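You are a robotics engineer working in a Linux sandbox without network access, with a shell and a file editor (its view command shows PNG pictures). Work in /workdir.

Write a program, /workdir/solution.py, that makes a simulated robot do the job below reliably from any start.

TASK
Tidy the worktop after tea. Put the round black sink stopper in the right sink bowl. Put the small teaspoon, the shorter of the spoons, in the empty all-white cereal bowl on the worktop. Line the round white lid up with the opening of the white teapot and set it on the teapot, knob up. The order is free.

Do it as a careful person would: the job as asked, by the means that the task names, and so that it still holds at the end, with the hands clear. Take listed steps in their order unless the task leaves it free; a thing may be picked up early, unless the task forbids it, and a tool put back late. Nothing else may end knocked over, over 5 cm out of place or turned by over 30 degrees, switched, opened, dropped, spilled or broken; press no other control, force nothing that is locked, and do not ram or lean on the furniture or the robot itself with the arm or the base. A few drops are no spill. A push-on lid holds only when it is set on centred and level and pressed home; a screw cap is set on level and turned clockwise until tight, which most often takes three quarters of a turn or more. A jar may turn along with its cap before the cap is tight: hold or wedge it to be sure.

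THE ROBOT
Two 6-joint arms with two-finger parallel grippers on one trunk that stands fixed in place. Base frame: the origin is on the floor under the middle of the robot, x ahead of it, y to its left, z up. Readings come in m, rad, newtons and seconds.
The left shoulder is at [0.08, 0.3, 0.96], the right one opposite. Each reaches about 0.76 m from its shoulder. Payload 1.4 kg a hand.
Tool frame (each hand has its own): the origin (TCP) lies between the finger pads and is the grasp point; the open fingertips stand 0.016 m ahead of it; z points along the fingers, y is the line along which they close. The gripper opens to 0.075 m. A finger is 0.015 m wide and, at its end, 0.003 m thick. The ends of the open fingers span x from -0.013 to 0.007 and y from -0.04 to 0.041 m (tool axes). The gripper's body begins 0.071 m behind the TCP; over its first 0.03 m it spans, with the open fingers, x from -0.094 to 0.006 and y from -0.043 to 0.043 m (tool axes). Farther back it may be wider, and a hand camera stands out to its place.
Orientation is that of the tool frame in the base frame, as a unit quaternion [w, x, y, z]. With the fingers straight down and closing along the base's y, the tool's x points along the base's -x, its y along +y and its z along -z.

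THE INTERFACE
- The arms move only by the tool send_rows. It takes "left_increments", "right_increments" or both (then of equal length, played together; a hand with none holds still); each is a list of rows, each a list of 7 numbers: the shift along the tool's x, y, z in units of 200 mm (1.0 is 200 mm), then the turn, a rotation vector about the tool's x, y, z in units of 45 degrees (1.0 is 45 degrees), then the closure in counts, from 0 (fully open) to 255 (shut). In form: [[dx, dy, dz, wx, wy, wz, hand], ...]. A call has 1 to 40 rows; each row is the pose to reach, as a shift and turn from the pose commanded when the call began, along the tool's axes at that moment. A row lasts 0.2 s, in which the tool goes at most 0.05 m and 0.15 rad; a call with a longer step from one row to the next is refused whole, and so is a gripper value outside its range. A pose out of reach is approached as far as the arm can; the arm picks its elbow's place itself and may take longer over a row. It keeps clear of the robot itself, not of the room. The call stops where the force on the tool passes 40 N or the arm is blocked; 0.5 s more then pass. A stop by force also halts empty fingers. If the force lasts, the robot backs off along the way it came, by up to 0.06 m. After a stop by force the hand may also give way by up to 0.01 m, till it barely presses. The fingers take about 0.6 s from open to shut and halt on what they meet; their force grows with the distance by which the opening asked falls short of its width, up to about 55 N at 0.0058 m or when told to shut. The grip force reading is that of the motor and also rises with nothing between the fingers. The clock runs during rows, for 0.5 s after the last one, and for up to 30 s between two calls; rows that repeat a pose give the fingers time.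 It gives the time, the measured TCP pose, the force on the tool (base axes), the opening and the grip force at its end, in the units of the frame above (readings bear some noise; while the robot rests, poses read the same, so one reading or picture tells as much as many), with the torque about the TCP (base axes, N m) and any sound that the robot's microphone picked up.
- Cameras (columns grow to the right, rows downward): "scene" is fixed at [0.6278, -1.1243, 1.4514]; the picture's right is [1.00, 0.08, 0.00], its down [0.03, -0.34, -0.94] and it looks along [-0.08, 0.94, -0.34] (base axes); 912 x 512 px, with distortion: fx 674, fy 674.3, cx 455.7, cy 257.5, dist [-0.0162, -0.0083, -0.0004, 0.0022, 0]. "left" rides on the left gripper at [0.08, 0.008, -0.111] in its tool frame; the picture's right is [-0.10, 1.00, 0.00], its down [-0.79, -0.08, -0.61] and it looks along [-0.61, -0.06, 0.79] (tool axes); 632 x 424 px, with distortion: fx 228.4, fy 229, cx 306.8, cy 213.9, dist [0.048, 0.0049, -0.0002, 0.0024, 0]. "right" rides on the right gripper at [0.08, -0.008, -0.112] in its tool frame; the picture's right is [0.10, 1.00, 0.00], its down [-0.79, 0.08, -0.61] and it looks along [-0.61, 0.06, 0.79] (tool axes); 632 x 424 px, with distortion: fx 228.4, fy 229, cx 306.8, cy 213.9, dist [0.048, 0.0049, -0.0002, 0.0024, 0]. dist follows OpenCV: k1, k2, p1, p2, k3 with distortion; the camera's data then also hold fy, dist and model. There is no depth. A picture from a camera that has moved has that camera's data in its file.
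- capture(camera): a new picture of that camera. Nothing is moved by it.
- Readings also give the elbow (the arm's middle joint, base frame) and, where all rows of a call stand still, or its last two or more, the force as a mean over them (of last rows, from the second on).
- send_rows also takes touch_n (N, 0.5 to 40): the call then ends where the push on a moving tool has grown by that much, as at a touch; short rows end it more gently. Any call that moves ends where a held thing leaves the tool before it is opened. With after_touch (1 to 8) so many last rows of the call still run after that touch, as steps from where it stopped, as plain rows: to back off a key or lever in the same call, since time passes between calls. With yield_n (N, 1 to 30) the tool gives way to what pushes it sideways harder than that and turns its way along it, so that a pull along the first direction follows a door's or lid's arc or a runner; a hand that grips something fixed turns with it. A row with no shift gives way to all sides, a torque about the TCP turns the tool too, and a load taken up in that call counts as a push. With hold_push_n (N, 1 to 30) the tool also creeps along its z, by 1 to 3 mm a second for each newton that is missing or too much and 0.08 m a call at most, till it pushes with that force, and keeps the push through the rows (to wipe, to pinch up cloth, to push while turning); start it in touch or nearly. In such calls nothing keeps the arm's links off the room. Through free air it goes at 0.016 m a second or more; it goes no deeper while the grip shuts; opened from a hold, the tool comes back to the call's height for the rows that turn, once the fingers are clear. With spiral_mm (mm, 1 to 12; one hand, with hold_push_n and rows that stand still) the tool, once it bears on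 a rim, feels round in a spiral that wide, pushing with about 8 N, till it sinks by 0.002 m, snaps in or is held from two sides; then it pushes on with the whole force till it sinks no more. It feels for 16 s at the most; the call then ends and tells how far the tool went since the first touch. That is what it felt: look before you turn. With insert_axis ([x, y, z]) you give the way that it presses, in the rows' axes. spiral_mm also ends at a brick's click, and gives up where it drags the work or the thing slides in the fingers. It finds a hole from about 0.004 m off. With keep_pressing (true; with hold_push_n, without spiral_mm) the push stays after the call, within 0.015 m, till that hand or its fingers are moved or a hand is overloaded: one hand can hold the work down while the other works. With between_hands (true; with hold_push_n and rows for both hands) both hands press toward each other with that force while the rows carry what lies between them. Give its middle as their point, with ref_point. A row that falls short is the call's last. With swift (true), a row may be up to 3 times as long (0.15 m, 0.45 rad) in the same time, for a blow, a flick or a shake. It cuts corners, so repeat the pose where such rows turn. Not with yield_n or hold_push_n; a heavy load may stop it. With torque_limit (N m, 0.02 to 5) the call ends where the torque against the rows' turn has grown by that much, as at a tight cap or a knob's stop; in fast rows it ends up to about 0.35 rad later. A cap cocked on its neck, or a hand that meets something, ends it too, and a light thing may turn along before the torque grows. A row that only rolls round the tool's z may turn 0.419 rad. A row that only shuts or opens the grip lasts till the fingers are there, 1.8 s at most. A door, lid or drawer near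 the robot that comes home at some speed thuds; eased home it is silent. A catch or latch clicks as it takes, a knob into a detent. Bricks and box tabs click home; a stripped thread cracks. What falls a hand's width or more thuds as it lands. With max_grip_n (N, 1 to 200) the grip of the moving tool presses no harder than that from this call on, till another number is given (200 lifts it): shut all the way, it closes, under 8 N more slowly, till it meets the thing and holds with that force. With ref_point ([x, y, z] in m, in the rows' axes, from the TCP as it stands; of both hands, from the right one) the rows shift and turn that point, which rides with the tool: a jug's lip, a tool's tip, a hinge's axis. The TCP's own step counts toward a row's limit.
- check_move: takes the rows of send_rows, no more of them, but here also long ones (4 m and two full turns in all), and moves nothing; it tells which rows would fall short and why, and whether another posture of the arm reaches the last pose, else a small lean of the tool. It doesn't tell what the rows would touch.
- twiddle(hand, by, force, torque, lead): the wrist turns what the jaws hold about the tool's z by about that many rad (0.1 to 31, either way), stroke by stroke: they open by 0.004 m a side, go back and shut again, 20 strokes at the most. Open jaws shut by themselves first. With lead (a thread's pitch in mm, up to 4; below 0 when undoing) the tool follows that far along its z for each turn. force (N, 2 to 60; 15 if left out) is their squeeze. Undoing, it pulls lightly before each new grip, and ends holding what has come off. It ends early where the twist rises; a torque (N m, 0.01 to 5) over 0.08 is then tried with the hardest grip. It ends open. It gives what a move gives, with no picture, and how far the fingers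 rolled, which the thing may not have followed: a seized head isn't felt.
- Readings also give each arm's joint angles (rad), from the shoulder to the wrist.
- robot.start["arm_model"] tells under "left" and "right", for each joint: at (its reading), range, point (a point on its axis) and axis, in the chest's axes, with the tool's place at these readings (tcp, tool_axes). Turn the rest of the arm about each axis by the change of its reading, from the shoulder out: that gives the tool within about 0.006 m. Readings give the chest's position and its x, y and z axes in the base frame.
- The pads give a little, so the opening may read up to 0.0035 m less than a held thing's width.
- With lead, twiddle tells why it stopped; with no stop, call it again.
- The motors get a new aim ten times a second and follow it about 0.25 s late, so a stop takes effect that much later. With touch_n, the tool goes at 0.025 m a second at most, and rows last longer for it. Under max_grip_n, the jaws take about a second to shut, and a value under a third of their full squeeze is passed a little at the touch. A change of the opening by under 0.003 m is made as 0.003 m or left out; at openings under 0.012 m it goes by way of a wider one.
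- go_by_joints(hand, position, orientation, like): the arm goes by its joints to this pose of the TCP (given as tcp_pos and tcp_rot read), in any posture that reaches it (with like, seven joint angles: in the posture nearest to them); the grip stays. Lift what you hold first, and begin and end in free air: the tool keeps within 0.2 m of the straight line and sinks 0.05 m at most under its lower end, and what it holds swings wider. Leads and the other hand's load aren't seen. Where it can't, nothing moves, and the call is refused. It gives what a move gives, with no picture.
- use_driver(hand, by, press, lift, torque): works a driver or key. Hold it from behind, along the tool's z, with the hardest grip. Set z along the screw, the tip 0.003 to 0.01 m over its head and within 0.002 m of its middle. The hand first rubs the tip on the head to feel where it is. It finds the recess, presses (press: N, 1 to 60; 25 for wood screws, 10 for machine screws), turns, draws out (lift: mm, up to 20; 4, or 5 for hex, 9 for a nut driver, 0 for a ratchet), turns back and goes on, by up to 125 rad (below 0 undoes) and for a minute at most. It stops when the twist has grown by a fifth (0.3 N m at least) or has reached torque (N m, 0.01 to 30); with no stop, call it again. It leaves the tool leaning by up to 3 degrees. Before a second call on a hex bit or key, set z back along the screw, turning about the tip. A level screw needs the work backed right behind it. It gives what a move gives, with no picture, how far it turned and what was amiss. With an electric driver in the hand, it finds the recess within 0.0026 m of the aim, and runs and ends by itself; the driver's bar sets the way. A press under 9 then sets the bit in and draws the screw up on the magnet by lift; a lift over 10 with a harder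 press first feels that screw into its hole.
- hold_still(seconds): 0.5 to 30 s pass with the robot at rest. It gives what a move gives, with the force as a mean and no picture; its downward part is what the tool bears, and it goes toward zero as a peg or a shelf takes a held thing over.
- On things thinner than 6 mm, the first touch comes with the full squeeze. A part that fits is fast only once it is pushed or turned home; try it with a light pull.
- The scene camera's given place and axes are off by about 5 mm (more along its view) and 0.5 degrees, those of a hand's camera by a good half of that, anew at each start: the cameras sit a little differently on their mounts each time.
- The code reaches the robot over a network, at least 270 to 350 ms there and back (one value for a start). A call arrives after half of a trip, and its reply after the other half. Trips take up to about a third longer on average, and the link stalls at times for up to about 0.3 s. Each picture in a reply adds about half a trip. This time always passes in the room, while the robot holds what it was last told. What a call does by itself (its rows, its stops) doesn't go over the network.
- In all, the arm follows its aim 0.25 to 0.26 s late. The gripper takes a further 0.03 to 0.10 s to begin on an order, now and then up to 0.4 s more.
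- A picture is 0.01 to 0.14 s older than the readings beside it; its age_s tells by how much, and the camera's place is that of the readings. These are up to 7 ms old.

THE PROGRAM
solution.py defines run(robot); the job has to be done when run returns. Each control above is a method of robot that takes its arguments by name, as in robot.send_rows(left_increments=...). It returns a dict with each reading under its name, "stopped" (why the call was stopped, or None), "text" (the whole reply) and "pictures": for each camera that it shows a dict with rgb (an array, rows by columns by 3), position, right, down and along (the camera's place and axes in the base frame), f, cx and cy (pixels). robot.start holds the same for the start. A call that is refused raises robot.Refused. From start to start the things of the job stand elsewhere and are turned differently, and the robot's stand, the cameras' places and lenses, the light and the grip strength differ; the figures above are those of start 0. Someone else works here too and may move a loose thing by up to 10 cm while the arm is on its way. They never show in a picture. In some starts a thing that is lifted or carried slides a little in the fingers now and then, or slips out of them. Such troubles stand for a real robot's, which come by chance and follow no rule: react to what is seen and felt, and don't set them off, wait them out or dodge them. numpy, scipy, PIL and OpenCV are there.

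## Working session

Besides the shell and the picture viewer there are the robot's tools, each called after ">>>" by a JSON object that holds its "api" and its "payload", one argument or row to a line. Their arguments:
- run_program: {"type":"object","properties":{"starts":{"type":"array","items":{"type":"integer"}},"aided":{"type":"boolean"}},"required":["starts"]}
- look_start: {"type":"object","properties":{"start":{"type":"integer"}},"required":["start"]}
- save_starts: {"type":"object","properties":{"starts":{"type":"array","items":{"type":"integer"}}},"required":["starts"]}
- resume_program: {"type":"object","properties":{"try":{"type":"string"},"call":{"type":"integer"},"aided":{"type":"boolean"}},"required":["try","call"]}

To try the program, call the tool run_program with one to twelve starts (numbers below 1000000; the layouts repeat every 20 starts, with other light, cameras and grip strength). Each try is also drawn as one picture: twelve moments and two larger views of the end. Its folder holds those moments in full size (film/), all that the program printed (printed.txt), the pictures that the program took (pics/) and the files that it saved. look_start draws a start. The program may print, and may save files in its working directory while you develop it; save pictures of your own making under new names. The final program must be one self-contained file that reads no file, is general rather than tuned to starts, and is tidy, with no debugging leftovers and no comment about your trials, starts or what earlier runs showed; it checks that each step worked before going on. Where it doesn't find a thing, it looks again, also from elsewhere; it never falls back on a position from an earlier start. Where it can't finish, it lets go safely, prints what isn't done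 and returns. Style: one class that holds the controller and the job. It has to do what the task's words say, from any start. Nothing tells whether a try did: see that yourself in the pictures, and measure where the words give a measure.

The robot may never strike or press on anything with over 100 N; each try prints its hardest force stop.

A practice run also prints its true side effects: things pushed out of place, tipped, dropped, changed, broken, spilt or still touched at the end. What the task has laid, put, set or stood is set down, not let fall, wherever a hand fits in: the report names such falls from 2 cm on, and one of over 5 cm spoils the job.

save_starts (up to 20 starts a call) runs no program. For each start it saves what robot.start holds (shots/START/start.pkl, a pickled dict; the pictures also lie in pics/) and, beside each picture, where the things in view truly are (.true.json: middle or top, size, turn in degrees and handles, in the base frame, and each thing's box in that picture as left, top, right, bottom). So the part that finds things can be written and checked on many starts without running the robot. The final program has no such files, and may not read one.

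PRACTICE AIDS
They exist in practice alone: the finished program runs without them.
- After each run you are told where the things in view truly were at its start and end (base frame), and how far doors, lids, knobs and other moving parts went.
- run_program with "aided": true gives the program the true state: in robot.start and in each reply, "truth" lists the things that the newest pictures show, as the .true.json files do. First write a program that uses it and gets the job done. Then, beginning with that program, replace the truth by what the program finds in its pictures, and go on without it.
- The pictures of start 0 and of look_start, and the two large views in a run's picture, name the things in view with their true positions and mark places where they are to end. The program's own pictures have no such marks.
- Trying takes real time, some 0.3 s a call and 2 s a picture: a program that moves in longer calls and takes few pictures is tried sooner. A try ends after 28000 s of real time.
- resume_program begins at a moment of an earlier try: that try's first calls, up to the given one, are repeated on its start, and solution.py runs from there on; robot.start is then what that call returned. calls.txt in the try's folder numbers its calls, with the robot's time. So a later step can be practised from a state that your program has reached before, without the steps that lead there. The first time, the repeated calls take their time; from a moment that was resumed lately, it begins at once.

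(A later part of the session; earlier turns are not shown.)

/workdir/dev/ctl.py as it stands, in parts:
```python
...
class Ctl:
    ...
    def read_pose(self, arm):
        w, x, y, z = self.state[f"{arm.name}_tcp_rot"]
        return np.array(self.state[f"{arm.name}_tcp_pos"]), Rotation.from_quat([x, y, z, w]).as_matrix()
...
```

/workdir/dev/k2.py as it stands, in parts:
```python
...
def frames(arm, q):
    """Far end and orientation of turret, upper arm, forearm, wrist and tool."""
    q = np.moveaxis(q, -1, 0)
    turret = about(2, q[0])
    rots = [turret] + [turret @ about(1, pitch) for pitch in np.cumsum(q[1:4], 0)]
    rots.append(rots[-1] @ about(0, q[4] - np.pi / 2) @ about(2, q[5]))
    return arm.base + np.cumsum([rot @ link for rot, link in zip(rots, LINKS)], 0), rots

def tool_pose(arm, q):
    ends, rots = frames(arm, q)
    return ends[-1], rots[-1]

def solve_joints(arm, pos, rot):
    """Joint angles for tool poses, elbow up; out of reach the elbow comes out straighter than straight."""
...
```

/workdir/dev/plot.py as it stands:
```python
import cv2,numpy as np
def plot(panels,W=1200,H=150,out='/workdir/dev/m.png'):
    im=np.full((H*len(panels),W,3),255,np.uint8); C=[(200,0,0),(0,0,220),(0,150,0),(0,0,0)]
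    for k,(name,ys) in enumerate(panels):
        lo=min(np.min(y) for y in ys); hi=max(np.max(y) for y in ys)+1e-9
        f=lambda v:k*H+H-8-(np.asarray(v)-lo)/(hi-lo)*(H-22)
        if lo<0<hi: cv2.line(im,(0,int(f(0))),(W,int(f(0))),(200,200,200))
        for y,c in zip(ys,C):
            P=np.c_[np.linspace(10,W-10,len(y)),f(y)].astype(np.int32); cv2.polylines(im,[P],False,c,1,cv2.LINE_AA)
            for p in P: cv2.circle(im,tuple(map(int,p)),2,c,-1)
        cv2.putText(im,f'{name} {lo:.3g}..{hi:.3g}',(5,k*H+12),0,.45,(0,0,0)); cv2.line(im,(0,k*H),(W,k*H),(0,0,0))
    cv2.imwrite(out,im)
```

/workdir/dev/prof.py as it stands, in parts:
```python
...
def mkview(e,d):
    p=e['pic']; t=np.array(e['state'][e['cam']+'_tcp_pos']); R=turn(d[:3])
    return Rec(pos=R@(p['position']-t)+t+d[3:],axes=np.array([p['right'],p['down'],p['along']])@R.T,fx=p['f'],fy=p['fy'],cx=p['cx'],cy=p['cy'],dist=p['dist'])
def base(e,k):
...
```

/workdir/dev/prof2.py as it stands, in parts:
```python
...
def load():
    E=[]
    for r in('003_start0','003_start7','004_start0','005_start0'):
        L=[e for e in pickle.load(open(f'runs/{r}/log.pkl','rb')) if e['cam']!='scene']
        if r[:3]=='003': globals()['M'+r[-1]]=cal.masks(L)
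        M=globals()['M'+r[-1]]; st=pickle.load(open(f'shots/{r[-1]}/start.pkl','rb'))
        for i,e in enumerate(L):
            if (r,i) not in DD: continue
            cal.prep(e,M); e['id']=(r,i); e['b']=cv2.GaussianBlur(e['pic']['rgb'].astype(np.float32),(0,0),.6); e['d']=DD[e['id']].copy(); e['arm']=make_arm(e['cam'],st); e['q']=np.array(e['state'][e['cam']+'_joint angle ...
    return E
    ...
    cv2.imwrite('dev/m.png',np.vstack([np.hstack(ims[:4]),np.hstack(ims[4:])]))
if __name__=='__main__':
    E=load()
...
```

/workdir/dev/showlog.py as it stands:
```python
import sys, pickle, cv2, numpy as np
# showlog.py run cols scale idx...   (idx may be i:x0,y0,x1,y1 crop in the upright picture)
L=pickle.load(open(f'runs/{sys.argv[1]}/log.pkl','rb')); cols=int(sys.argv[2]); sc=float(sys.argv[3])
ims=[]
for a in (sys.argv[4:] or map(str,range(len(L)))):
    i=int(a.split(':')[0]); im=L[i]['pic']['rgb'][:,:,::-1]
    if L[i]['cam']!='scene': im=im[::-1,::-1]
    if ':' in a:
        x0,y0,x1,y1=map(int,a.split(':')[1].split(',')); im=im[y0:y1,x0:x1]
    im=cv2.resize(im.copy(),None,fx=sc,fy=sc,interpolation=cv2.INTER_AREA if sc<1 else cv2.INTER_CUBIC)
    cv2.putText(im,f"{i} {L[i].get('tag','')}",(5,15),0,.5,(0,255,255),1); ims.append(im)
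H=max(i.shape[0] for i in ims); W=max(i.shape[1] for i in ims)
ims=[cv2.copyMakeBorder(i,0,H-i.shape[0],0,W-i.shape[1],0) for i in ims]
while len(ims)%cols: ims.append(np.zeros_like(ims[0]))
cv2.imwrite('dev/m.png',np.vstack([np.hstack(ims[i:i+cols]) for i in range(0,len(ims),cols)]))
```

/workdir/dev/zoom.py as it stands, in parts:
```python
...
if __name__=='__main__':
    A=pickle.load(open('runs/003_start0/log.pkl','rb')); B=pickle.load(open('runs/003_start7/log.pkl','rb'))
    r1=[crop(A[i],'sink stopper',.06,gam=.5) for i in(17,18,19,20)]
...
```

View /workdir/dev/m.png

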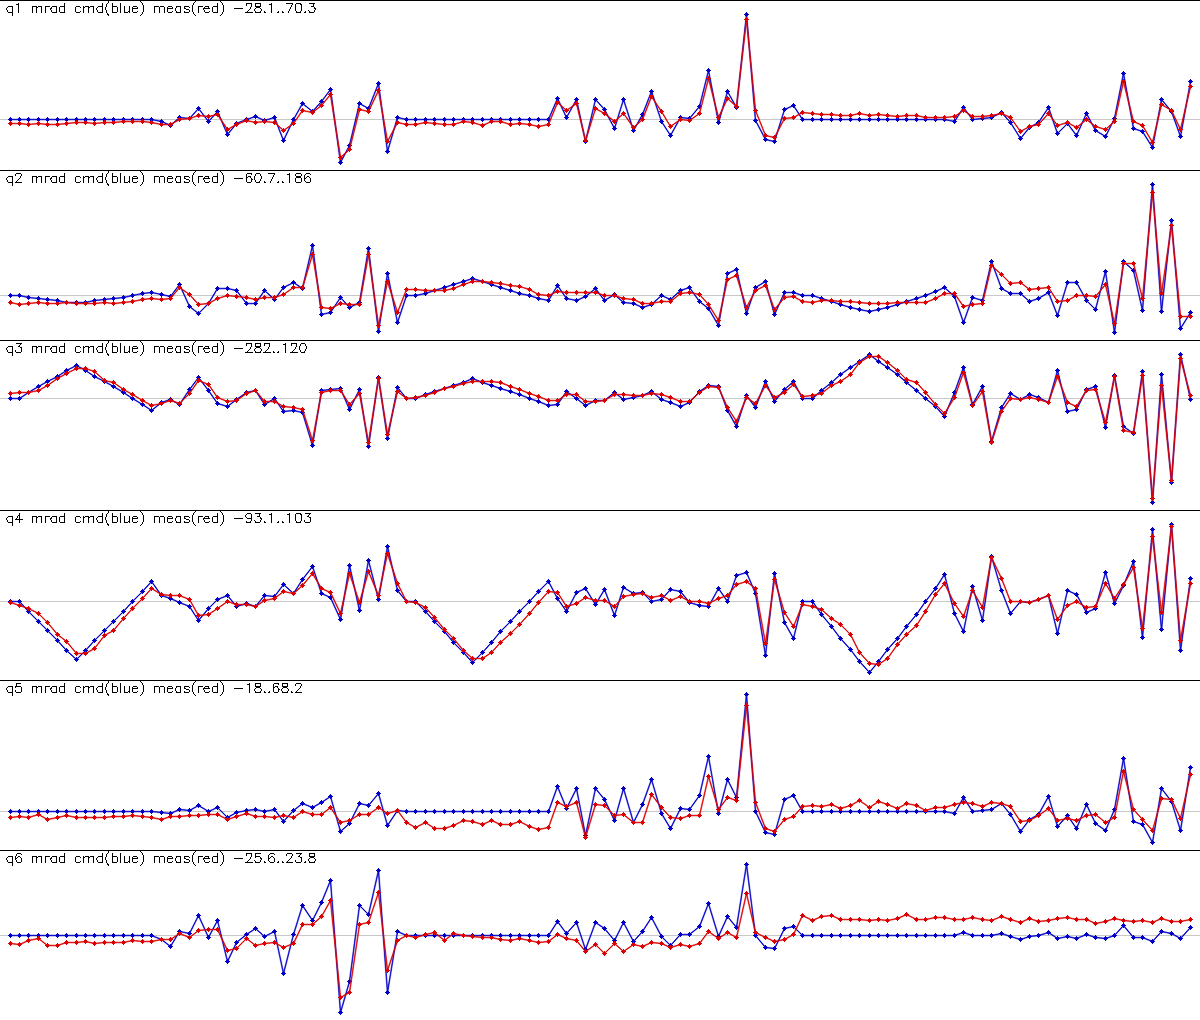

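```bash
cd /workdir
cat >> dev/k2.py <<'E'

def project(view, points):
    c = (points - view.pos) @ view.axes.T
    z = np.maximum(c[..., 2], 1e-3)
    x, y = np.clip(c[..., 0] / z, -3, 3), np.clip(c[..., 1] / z, -3, 3)
    k1, k2, p1, p2, k3 = view.dist
    r = x * x + y * y
    g = 1 + r * (k1 + r * (k2 + r * k3))
    return np.stack([view.fx * (x * g + 2 * p1 * x * y + p2 * (r + 2 * x * x)) + view.cx,
                     view.fy * (y * g + p1 * (r + 2 * y * y) + 2 * p2 * x * y) + view.cy], -1)

def sample(image, pixels):
    flat = pixels.reshape(-1, 2).astype(np.float32)
    grid = np.concatenate([flat, np.zeros((-len(flat) % 1024, 2), np.float32)]).reshape(-1, 1024, 2)
    out = cv2.remap(image, grid, None, cv2.INTER_LINEAR, borderMode=cv2.BORDER_CONSTANT)
    return out.reshape(-1, *image.shape[2:])[:len(flat)].reshape(*pixels.shape[:-1], *image.shape[2:])
E
cat > dev/sink.py <<'E'
import sys,pickle; sys.path.insert(0,'dev')
from k2 import *
D=np.radians
OFF={'right':D([0.4,0.46,-0.59,0.4,0.56,-4.7]),'left':D([0.58,-0.98,1.64,-1.81,0.44,-2.65])*[-1,1,1,1,-1,-1]}
MNT={'right':np.array([3.1,0,-2.1])/1e3,'left':np.array([-4.6,.7,2.5])/1e3}
def view(e):
    h=e['cam']; s=e['state']; p=e['pic']; arm=Rec(base=np.array([.06,.3 if h=='left' else -.3,.96]))
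    w,x,y,z=s[h+'_tcp_rot']; r0=Rotation.from_quat([x,y,z,w]).as_matrix(); p0=np.array(s[h+'_tcp_pos'])
    p1,r1=tool_pose(arm,solve_joints(arm,p0,r0)+OFF[h])
    A=np.array([p['right'],p['down'],p['along']])
    return Rec(pos=p1+r1@(r0.T@(p['position']-p0)+MNT[h]),axes=A@r0@r1.T,fx=p['f'],fy=p['fy'],cx=p['cx'],cy=p['cy'],dist=p['dist'],rgb=p['rgb'])
def top(v,z,x0,x1,y0,y1,s):
    X,Y=np.meshgrid(np.arange(x1,x0,-s),np.arange(y1,y0,-s),indexing='ij')
    im=sample(v.rgb,project(v,np.stack([X,Y,X*0+z],-1)))[:,:,::-1].copy()
    for x in np.arange(np.ceil(x0*20),x1*20)/20:
        cv2.line(im,(0,int((x1-x)/s)),(12,int((x1-x)/s)),(0,255,255)); cv2.putText(im,f'{x:.2f}',(13,int((x1-x)/s)+4),0,.35,(0,255,255))
        for y in np.arange(np.ceil(y0*20),y1*20)/20: cv2.circle(im,(int(round((y1-y)/s)),int(round((x1-x)/s))),1,(0,255,255),-1)
    for y in np.arange(np.ceil(y0*20),y1*20)/20: cv2.putText(im,f'{y:.2f}',(int((y1-y)/s)-12,10),0,.35,(0,255,255))
    return im
if __name__=='__main__':
    L=pickle.load(open('runs/003_start0/log.pkl','rb'))
    for i,e in enumerate(L):
        if e['cam']=='left': print(i,view(e).pos.round(3),view(e).axes[2].round(2))
    cv2.imwrite('dev/m.png',np.hstack([top(view(L[int(i)]),.91,.33,.97,0,.62,.001) for i in sys.argv[1:]]))
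E
python3 dev/sink.py 14 15
```

```text
14 [0.227 0.282 1.16 ] [ 0.81 -0.24 -0.54]
15 [0.273 0.187 1.164] [ 0.68 -0.52 -0.51]
16 [0.385 0.161 1.176] [ 0.86 -0.5  -0.11]
17 [0.342 0.233 1.087] [ 0.69 -0.28 -0.66]
18 [0.355 0.23  1.066] [ 0.58 -0.25 -0.77]
19 [0.435 0.272 1.063] [-0.03 -0.61 -0.79]
20 [0.369 0.142 1.061] [ 0.44  0.44 -0.78]
21 [0.364 0.287 1.136] [ 0.85 -0.15 -0.5 ]
```

View /workdir/dev/m.png

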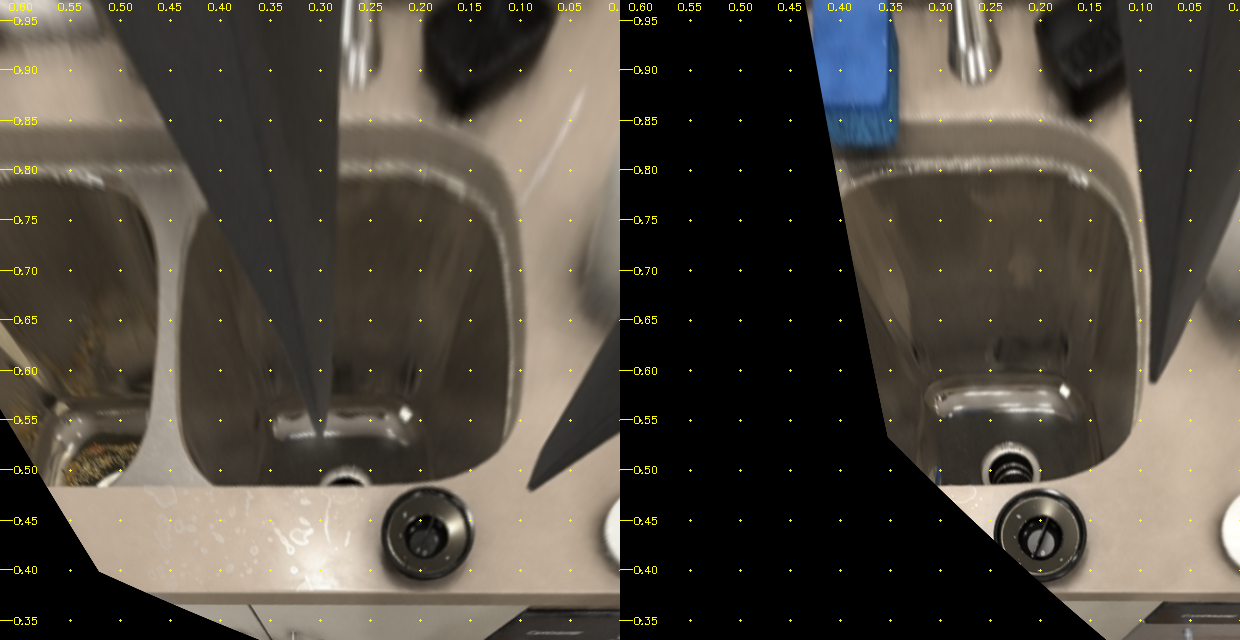

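```bash
cd /workdir
python3 - <<'E'
import sys; sys.path.insert(0,'dev')
from sink import *
ims=[]
c=np.array([.532,-.207,.917]); u=np.array([np.cos(D(-73)),np.sin(D(-73)),0]); w=np.cross(UP,u)
for r in('003_start0','004_start0','005_start0','007_start0'):
    for i,e in enumerate(pickle.load(open(f'runs/{r}/log.pkl','rb'))):
        if e['cam']!='right': continue
        v=view(e); d=c-v.pos; n=np.linalg.norm(d); px=project(v,c)
        if n<.24 and d@v.axes[2]>.08 and 30<px[0]<600 and 10<px[1]<400:
            el=np.degrees(np.arcsin(-d[2]/n))
            b=w if el>35 else UP
            A,B=np.meshgrid(np.arange(-.09,.09,.0003),np.arange(.025,-.025,-.0003))
            im=sample(v.rgb,project(v,c+A[...,None]*u+B[...,None]*b))[:,:,::-1].copy()
            for a in np.arange(-.07,.071,.01):
                for bb in (-.007,0,.007) if el<=35 else (0,): cv2.circle(im,(int(round((a+.09)/.0003)),int(round((.025-bb)/.0003))),1,(0,0,255),-1)
            cv2.putText(im,f'{r[:3]} {i} d{n:.2f} el{el:.0f}',(3,12),0,.45,(0,255,255)); ims.append(im)
print(len(ims)); ims=ims[:12]
while len(ims)%2: ims.append(ims[0]*0)
cv2.imwrite('dev/m.png',np.vstack([np.hstack(ims[i:i+2]) for i in range(0,len(ims),2)]))
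E
```

```text
4
```

View /workdir/dev/m.png

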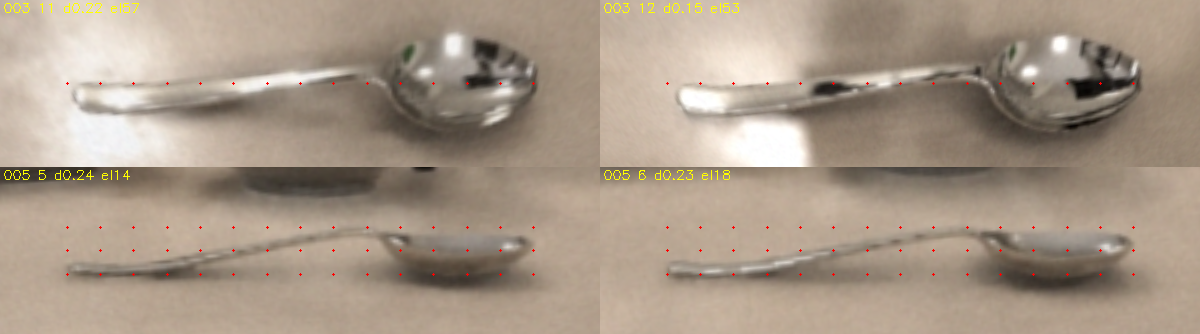

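```bash
cd /workdir
cat > dev/survey_search.py <<'E'
import sys,pickle; sys.path.insert(0,'dev')
from k2 import *
np.set_printoptions(suppress=True,precision=2,linewidth=200)
rng=np.random.default_rng(0)
def search(side,roi,q6,n=6):
    arm=Rec(base=np.array([.06,.3*side,.96]))
    q=rng.uniform([-1,-.5,.7,-1,.6,q6-.1],[1,1,2.2,1.48,2.54,q6+.1],(200000,6))
    ends,rots=frames(arm,q); p,R=ends[-1],rots[-1]
    cam=p+R@[.08,.008*side,-.111]
    ok=(p[:,2]>1.07)&(cam[:,2]>1.07)&(p[:,0]<.55)&(p[:,0]>.25)&(p[:,1]*side>.0)&(p[:,1]*side<.45)&(ends[3][:,2]>1.1)
    q,p,R,cam=q[ok],p[ok],R[ok],cam[ok]
    A=np.array([[-.1*side,1,0],[-.79,-.08*side,-.61],[-.61,-.06*side,.79]])
    d=roi[None]-cam[:,None]; c=np.einsum('nkj,nji->nki',d,R)@A.T; x,y=c[...,0]/c[...,2],c[...,1]/c[...,2]
    vis=(c[...,2]>0)&(abs(x)<1.12)&(abs(y)<.78)&~((y>-.2)&(abs(x)<.45+.6*np.maximum(y,0)))
    dist=np.linalg.norm(d,axis=-1); sc=(vis*np.sqrt(np.minimum(1,-d[...,2]/dist*1.3)*np.minimum(1,.3/dist))).mean(1)
    for i in np.argsort(-sc)[:n]: print(side,round(sc[i],2),round(vis[i].mean(),2),'q',q[i],'tcp',p[i],'cam',cam[i],'along',R[i]@A[2])
def grid(x0,x1,y0,y1,z=.92): return np.stack(np.meshgrid(np.linspace(x0,x1,7),np.linspace(y0,y1,7),[z]),-1).reshape(-1,3)
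for q6 in(-1.7,-1,0,1,1.7): search(-1,grid(.36,.78,-.36,.12,.94),q6,2)
for q6 in(-1.7,-1,0,1,1.7): search(1,grid(.36,.78,-.1,.4),q6,2)
E
python3 dev/survey_search.py
```

```text
-1 0.55 0.8 q [ 0.92 -0.43  1.86  1.44  2.49 -1.68] tcp [ 0.3  -0.25  1.16] cam [ 0.26 -0.24  1.29] along [ 0.29 -0.05 -0.96]
-1 0.55 0.69 q [ 0.84  0.03  1.73  1.1   2.44 -1.65] tcp [ 0.39 -0.16  1.1 ] cam [ 0.35 -0.16  1.23] along [ 0.28 -0.01 -0.96]
-1 0.51 0.86 q [-0.28 -0.43  1.05  1.43  1.49 -1.06] tcp [ 0.25 -0.38  1.3 ] cam [ 0.13 -0.43  1.32] along [ 0.91  0.39 -0.13]
-1 0.51 0.88 q [-0.35 -0.5   1.22  1.41  1.38 -0.97] tcp [ 0.25 -0.37  1.27] cam [ 0.12 -0.42  1.28] along [ 0.92  0.38 -0.1 ]
-1 0.53 0.84 q [-0.06 -0.39  1.52  1.35  1.19  0.07] tcp [ 0.28 -0.25  1.16] cam [ 0.16 -0.28  1.19] along [ 0.95  0.26 -0.2 ]
-1 0.52 0.86 q [ 0.37 -0.3   1.39  1.3   1.59  0.06] tcp [ 0.3  -0.21  1.17] cam [ 0.18 -0.26  1.2 ] along [ 0.92  0.36 -0.16]
-1 0.52 0.86 q [ 0.94 -0.2   1.44  1.41  2.19  1.09] tcp [ 0.27 -0.12  1.14] cam [ 0.14 -0.1   1.17] along [ 0.98 -0.15 -0.14]
-1 0.52 0.78 q [0.99 0.11 1.21 1.47 2.24 1.01] tcp [ 0.3  -0.07  1.12] cam [ 0.17 -0.05  1.15] along [ 0.98 -0.09 -0.17]
-1 0.52 0.73 q [-0.39 -0.15  1.72  1.48  0.61  1.65] tcp [ 0.35 -0.24  1.15] cam [ 0.32 -0.28  1.28] along [ 0.2   0.23 -0.95]
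-1 0.51 0.65 q [-0.22  0.55  0.99  1.33  0.64  1.74] tcp [ 0.53 -0.24  1.12] cam [ 0.49 -0.27  1.25] along [ 0.27  0.22 -0.94]
1 0.52 0.76 q [ 0.33 -0.39  2.02  1.23  2.49 -1.79] tcp [0.32 0.22 1.12] cam [0.28 0.25 1.25] along [ 0.28 -0.18 -0.94]
1 0.52 0.71 q [ 0.27 -0.26  1.98  1.16  2.47 -1.79] tcp [0.34 0.22 1.1 ] cam [0.31 0.24 1.23] along [ 0.24 -0.18 -0.95]
1 0.51 0.88 q [-0.9  -0.27  1.56  1.35  0.92 -1.04] tcp [0.28 0.14 1.13] cam [0.14 0.12 1.15] along [ 0.98  0.17 -0.12]
1 0.51 0.92 q [-0.94 -0.18  1.69  1.21  0.79 -1.04] tcp [0.3  0.12 1.08] cam [0.17 0.1  1.1 ] along [ 0.98  0.2  -0.05]
1 0.52 0.86 q [-0.06 -0.43  1.47  1.45  1.93  0.07] tcp [0.25 0.23 1.17] cam [0.13 0.29 1.2 ] along [ 0.88 -0.43 -0.19]
1 0.52 0.84 q [-0.39 -0.34  1.38  1.42  1.58 -0.08] tcp [0.27 0.21 1.17] cam [0.15 0.26 1.21] along [ 0.9  -0.39 -0.22]
1 0.51 0.82 q [-0.21 -0.43  1.14  1.37  1.13  0.93] tcp [0.27 0.36 1.3 ] cam [0.14 0.4  1.33] along [ 0.93 -0.34 -0.17]
1 0.51 0.78 q [ 0.04 -0.3   1.17  1.27  1.52  1.02] tcp [0.34 0.36 1.27] cam [0.22 0.42 1.3 ] along [ 0.85 -0.47 -0.22]
1 0.56 0.76 q [-0.93 -0.18  1.72  1.36  0.67  1.77] tcp [0.34 0.19 1.15] cam [0.3  0.17 1.28] along [ 0.24  0.12 -0.96]
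1 0.54 0.76 q [-0.93 -0.35  2.08  1.08  0.62  1.72] tcp [0.33 0.21 1.1 ] cam [0.28 0.2  1.23] along [ 0.34  0.05 -0.94]
```

```bash
cd /workdir; cat > dev/p1_geometry.py <<'E'
"""Tidy the worktop after tea: stopper into the right sink bowl, teaspoon into the cereal bowl, lid onto the teapot.

Things are found in the hand cameras by their known shapes. The same sightings calibrate the arms' joint
offsets. Every grasp is chosen by searching for poses that are in reach and clear of the room.
Units are metres and radians; places are in the base frame unless they are said to be in the tool frame.
"""
from types import SimpleNamespace as Record

import cv2
import numpy as np
from scipy.optimize import least_squares
from scipy.spatial.transform import Rotation

UP = np.array([0.0, 0.0, 1.0])

# The arm: turret, upper arm, forearm, wrist and tool, each in its own frame; and the joint ranges that are used.
LINKS = np.array([[.02, 0, 0], [0, 0, .264], [-.06, 0, .245], [0, 0, .074], [.044, 0, .1664]])
LOWEST = np.array([-1.5, -0.9, 0.55, -1.48, 0.15, -2.0])
HIGHEST = np.array([1.5, 1.9, 2.8, 1.48, 2.99, 2.0])
# Rows of balls that wrap the arm: link, first centre and radius, last centre and radius, number of balls.
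ARM_HULL = [(1, [0, 0, 0, .05], [0, 0, -.2, .04], 5), (2, [0, 0, 0, .034], [0, 0, -.24, .034], 9),
            (3, [0, 0, -.04, .034], [-.06, 0, 0, .036], 3), (4, [-.044, 0, -.11, .032], [-.044, 0, -.17, .032], 3),
            (4, [-.01, -.028, -.087, .019], [-.01, .028, -.087, .019], 3),
            (4, [-.078, -.028, -.087, .019], [-.078, .028, -.087, .019], 3),
            (4, [.01, 0, -.119, .01], [.06, 0, -.119, .01], 4), (4, [.086, -.008, -.119, .016], [.086, .008, -.119, .016], 2)]
FINGER_HULL = [(4, [.001, .002, .01, .005], [-.006, .016, -.06, .015], 6), (4, [-.012, .002, 0, .006], [-.082, .012, -.06, .014], 6)]
# A finger's outline as its camera sees it, and the corners that hide the view, in the tool frame with y from the pad.
FINGER_OUTLINE = np.array([[-.044, .0015, -.03], [-.019, .0002, 0], [-.006, .0003, .016], [.0052, .0003, .016],
                           [.0052, .003, .016], [.006, .0045, .005], [.006, .0061, -.006], [.006, .0105, -.02], [.006, .0192, -.04]])
FINGER_ROOT = np.array([[.006, 0, -.07], [.008, .03, -.056], [.008, .03, -.07], [-.095, 0, -.055], [-.095, .03, -.06]])
PALM = np.array([[x, y, z] for x in (-.095, .012) for y in (-.05, .05) for z in (-.066, -.14)])
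# Joint angles of the right arm for the first look round and for waiting; the left arm mirrors them.
SURVEY = np.array([[.3, -.3, 1.45, 1.35, 1.57, 0], [-.15, .4, 1.15, 1.35, .66, 1.7],
                   [.45, .35, 1.2, 1.1, 1.57, 0], [.85, .35, 1.25, 1.3, 2.45, -1.65]])
PARKED = np.array([-.35, -.35, 1.75, 1.35, 1.57, 0])

# The kitchen: heights, and places measured from the middle of the right sink bowl.
TOP, SINK_FLOOR = 0.91, 0.686
FRONT_EDGE = -0.295
FIXTURES = np.array([[[-.2, -1.5, 0], [.5, -.745, 1.02]], [[.1, -1.5, 0], [.6, -.5, 1.04]],
                     [[.18, -1.5, 0], [.6, 1, .95]], [[.22, -1.5, 0], [.6, 1, 1.3]], [[.03, .09, 1.1], [.3, .25, 1.35]]])

# Turned things as (radius, height) profiles.
PROFILES = {
    "stopper": np.array([[.0386, 0], [.044, .0135], [.0441, .0162], [.0424, .017]]),
    "lid": np.array([[.036, 0], [.0425, .0085], [.0427, .0105], [.0422, .0112], [.0343, .0154], [.0255, .0195], [.0117, .0228]]),
    "bowl": np.array([[.0276, 0], [.0408, .0112], [.0536, .021], [.0659, .0378], [.072, .0534], [.0745, .0659], [.0735, .068]]),
    "teapot": np.array([[.0426, .0005], [.0504, .0088], [.0599, .0255], [.0673, .041], [.0708, .0606], [.0682, .0775],
                        [.0635, .0943], [.0579, .1055], [.0478, .1112], [.0435, .1164], [.0413, .1188]])}


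def unit(vectors):
    return vectors / (np.linalg.norm(vectors, axis=-1, keepdims=True) + 1e-12)


def level(angle):
    return np.stack([np.cos(angle), np.sin(angle), np.zeros_like(angle)], -1)


def grid(*axes):
    """Every combination of the given values, one to a row."""
    return np.stack(np.meshgrid(*axes, indexing="ij"), -1).reshape(-1, len(axes))


def about(axis, angle):
    """Rotation matrices about the x, y or z axis (0, 1, 2)."""
    i, j = (axis + 1) % 3, (axis + 2) % 3
    out = np.zeros(np.shape(angle) + (3, 3))
    out[..., axis, axis] = 1
    out[..., i, i] = out[..., j, j] = np.cos(angle)
    out[..., j, i], out[..., i, j] = np.sin(angle), -np.sin(angle)
    return out


def attitude(heading, tilt, lean=0.0):
    """The tool pointing down, tilted up toward the heading and leant sideways."""
    return about(2, heading) @ about(0, lean) @ about(1, np.pi - tilt)


def mirrored(arm, joints):
    return joints if arm.name == "right" else joints * [-1, 1, 1, 1, -1, -1] + [0, 0, 0, 0, np.pi, 0]


def link_frames(arm, joints):
    """Far end and orientation of each link."""
    q = np.moveaxis(joints, -1, 0)
    turret = about(2, q[0])
    rots = [turret] + [turret @ about(1, pitch) for pitch in np.cumsum(q[1:4], 0)]
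    rots.append(rots[-1] @ about(0, q[4] - np.pi / 2) @ about(2, q[5]))
    return arm.base + np.cumsum([rot @ link for rot, link in zip(rots, LINKS)], 0), rots


def tool_pose(arm, joints):
    ends, rots = link_frames(arm, joints)
    return ends[-1], rots[-1]


def solve_joints(arm, pos, rot):
    """Joint angles for tool poses, elbow up. Out of reach, the elbow comes out straight and so under its range."""
    hub = pos - rot @ LINKS[4] - arm.base
    swivel = np.arctan2(hub[..., 1], hub[..., 0])
    local = about(2, -swivel) @ rot
    pitch = np.arctan2(local[..., 0, 2], local[..., 2, 2]) % (2 * np.pi)
    _, upper, fore, wrist, _ = LINKS[:, 2] + 1j * LINKS[:, 0]
    span = hub[..., 2] + 1j * (np.hypot(hub[..., 0], hub[..., 1]) - LINKS[0, 0]) - wrist * np.exp(1j * pitch)
    cosine = (abs(span) ** 2 - abs(upper) ** 2 - abs(fore) ** 2) / (2 * abs(upper * fore))
    elbow = np.arccos(np.clip(cosine, -1, 1)) - np.angle(fore)
    shoulder = np.angle(span / (upper + fore * np.exp(1j * elbow)))
    return np.stack([swivel, shoulder, elbow, pitch - shoulder - elbow, np.arccos(np.clip(local[..., 1, 2], -1, 1)),
                     np.arctan2(local[..., 1, 0], local[..., 1, 1])], -1)


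def slack(arm, joints):
    """How far the joints are inside their ranges; below zero a pose is out of reach."""
    return np.minimum(joints - arm.offsets - LOWEST, HIGHEST - joints + arm.offsets).min(-1)


def project(view, points):
    seen = (points - view.pos) @ view.axes.T
    depth = np.maximum(seen[..., 2], 1e-3)
    x, y = np.clip(seen[..., 0] / depth, -3, 3), np.clip(seen[..., 1] / depth, -3, 3)
    k1, k2, p1, p2, k3 = view.dist
    r = x * x + y * y
    stretch = 1 + r * (k1 + r * (k2 + r * k3))
    return np.stack([view.fx * (x * stretch + 2 * p1 * x * y + p2 * (r + 2 * x * x)) + view.cx,
                     view.fy * (y * stretch + p1 * (r + 2 * y * y) + 2 * p2 * x * y) + view.cy], -1)


def sample(image, pixels):
    """The image's values at any array of pixel places; zero outside it."""
    flat = pixels.reshape(-1, 2).astype(np.float32)
    padded = np.concatenate([flat, np.zeros((-len(flat) % 1024, 2), np.float32)]).reshape(-1, 1024, 2)
    values = cv2.remap(image, padded, None, cv2.INTER_LINEAR, borderMode=cv2.BORDER_CONSTANT)
    return values.reshape(-1, *image.shape[2:])[:len(flat)].reshape(*pixels.shape[:-1], *image.shape[2:])
E
cat > solution.py <<'E'
import sys,pickle; sys.path.insert(0,'/workdir/dev')
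from p1_geometry import *
def run(robot):
    st=[robot.start]; log=[]
    def read(a):
        s=st[0]; w,x,y,z=s[a.name+'_tcp_rot']; return np.array(s[a.name+'_tcp_pos']),Rotation.from_quat([x,y,z,w]).as_matrix()
    arms=[Record(name=n,base=np.array([.06,y,.96])) for n,y in(('right',-.3),('left',.3))]
    for a in arms: a.cmd=read(a)
    def go(a,q1):
        q0=solve_joints(a,*a.cmd); n=int(max(np.abs(q1-q0).max()/.085,np.linalg.norm(tool_pose(a,q1)[0]-a.cmd[0])/.03))+1
        P,R=tool_pose(a,q0+(q1-q0)*(np.arange(1,n+1)/n)[:,None]); p0,r0=a.cmd
        rows=[[*map(float,r0.T@(p-p0)/.2),*map(float,Rotation.from_matrix(r0.T@r).as_rotvec()/(np.pi/4)),0] for p,r in zip(P,R)]
        st[0]=robot.send_rows(**{a.name+'_increments':rows}); a.cmd=(P[-1],R[-1])
        if st[0]['stopped'] or any('reach' in k for k in st[0]): print('stopped',st[0]['text'])
    def cap(c):
        r=robot.capture(camera=c); log.append(dict(cam=c,pic=r['pictures'][c],state={k:v for k,v in st[0].items() if k not in('pictures','text','truth','arm_model')},truth=r.get('truth')))
    for a in arms:
        p,r=a.cmd
        if p[2]<1: go(a,solve_joints(a,np.array([p[0]-.02,p[1],1.0]),attitude(0,.1)))
    for a in arms:
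        for q in SURVEY: go(a,mirrored(a,q)); cap(a.name)
        go(a,mirrored(a,PARKED))
    pickle.dump(log,open('log.pkl','wb'))
E
python3 - <<'E'
import sys; sys.path.insert(0,'dev')
from p1_geometry import *
np.set_printoptions(suppress=True,precision=3)
a=Record(name='right',base=np.array([.06,-.3,.96]))
Q=[*SURVEY,PARKED]
for q,q2 in zip(Q,Q[1:]+Q[:1]):
    p,r=tool_pose(a,q); P,R=tool_pose(a,np.linspace(q,q2,30)); print(p,p+r@[.08,0,-.11],r@[-.61,0,.79],P[:,2].min(),P[:,0].max())
E
```

```text
[ 0.299 -0.226  1.148] [ 0.174 -0.265  1.188] [ 0.918  0.285 -0.268] 1.132156439498425 0.48496128126847926
[ 0.485 -0.204  1.132] [ 0.458 -0.239  1.261] [ 0.19   0.227 -0.953] 1.0395353926086037 0.48496128126847926
[ 0.446 -0.113  1.04 ] [ 0.336 -0.167  1.1  ] [ 0.82   0.397 -0.409] 1.0387534098849942 0.44615389920300347
[ 0.438 -0.106  1.12 ] [ 0.396 -0.103  1.249] [ 0.288 -0.006 -0.956] 1.0697680032943533 0.4399231444374412
[ 0.259 -0.372  1.07 ] [ 0.15  -0.333  1.141] [ 0.813 -0.296 -0.497] 1.0697680032943533 0.3001747223472906
```

```bash
cd /workdir; sed -i 's/\[.45, .35, 1.2, 1.1, 1.57, 0\]/[.45, .25, 1.1, 1.25, 1.57, 0]/' dev/p1_geometry.py; python3 - <<'E'
import sys; sys.path.insert(0,'dev')
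from p1_geometry import *
np.set_printoptions(suppress=True,precision=3)
a=Record(name='right',base=np.array([.06,-.3,.96]))
Q=[*SURVEY,PARKED]
for q,q2 in zip(Q,Q[1:]+Q[:1]):
    p,r=tool_pose(a,q); P,R=tool_pose(a,np.linspace(q,q2,30)); print(p,p+r@[.08,0,-.11],r@[-.61,0,.79],P[:,2].min(),P[:,0].max())
E
```

```text
[ 0.299 -0.226  1.148] [ 0.174 -0.265  1.188] [ 0.918  0.285 -0.268] 1.132156439498425 0.48496128126847926
[ 0.485 -0.204  1.132] [ 0.458 -0.239  1.261] [ 0.19   0.227 -0.953] 1.0886729426984423 0.48496128126847926
[ 0.418 -0.127  1.099] [ 0.305 -0.182  1.152] [ 0.837  0.405 -0.362] 1.085488788395862 0.43872989152798114
[ 0.438 -0.106  1.12 ] [ 0.396 -0.103  1.249] [ 0.288 -0.006 -0.956] 1.0697680032943533 0.4399231444374412
[ 0.259 -0.372  1.07 ] [ 0.15  -0.333  1.141] [ 0.813 -0.296 -0.497] 1.0697680032943533 0.3001747223472906
```

>>> {"api": "run_program", "payload": {
  "starts": [1],
  "aided": true
}}

```text
start 1: the program ran to its end; ended at 48 s after 18 calls; force stops 0; side effects: none; picture: runs/009_start1/film.png
truly, at the start (base frame, m): sink stopper middle [0.387, 0.188, 0.918], turned 49.0 degrees; teaspoon middle [0.398, -0.267, 0.917], turned 45.0 degrees; cereal bowl middle [0.583, -0.292, 0.944], turned -44.0 degrees; teapot lid middle [0.417, -0.08, 0.93], turned 56.0 degrees; teapot middle [0.646, -0.06, 0.969], turned 0.0 degrees; dirty mug middle [0.48, -0.568, 0.957], turned -90.0 degrees; dishwasher start button middle [0.349, -0.549, 0.771], slid to -0.0 (shut 0.0, open 0.002); dishwasher program dial middle [0.34, -0.271, 0.777], turned to 0.0 degrees (shut 0.0, open 240.0); dirty mug middle [0.46, -0.718, 0.957], turned -90.0 degrees; dishwasher power button middle [0.349, -0.213, 0.771], slid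 to -0.0 (shut 0.0, open 0.002)
truly, at the end (base frame, m): sink stopper middle [0.387, 0.188, 0.918], turned 49.0 degrees; right sink bowl top [0.625, 0.227, 0.686], turned -90.0 degrees; teaspoon middle [0.398, -0.267, 0.917], turned 45.0 degrees; cereal bowl middle [0.583, -0.292, 0.944], turned -44.0 degrees; teapot lid middle [0.417, -0.08, 0.93], turned 56.0 degrees; teapot middle [0.646, -0.06, 0.969], turned 0.0 degrees; dirty mug middle [0.48, -0.568, 0.957], turned -90.0 degrees; dishwasher program dial middle [0.34, -0.271, 0.777], turned to 0.0 degrees (shut 0.0, open 240.0); dishwasher power button middle [0.349, -0.213, 0.771], slid to -0.0 (shut 0.0, open 0.002); dishwasher start button middle [0.349, -0.549, 0.771], slid to -0.0 (shut 0.0, open 0.002); dirty mug middle [0.46, -0.718, 0.957], turned -90.0 degrees; dirty fork middle [0.622, -0.54, 0.921], turned -86.0 degrees
truly, parts that move: dishwasher start button slides from 0 (shut) to 2 (open) mm: -0 at the start, -0 to -0 on the way, -0 at the end; dishwasher program dial turns from 0 (shut) to 240 (open) degrees: 0 at the start, 0 to 0 on the way, 0 at the end; dishwasher power button slides from 0 (shut) to 2 (open) mm: -0 at the start, -0 to -0 on the way, -0 at the end; disposer button slides from 0 (shut) to 6 (open) mm: -0 at the start, -0 to -0 on the way, -0 at the end; tap spout turns from -50 (shut) to 50 (open) degrees: 50 at the start, 50 to 50 on the way, 50 at the end; soap pump slides from 0 (shut) to 14 (open) mm: -0 at the start, -0 to -0 on the way, -0 at the end; tap lever turns from 0 (shut) to 30 (open) degrees: 0 at the start, 0 to 0 on the way, 0 at the end; soap pump collar turns from 0 (shut) to 70 (open) degrees: 0 at the start, 0 to 0 on the way, 0 at the end
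```

```bash
cd /workdir; python3 dev/showlog.py 009_start1 4 0.62
```

```text
(no output)
```

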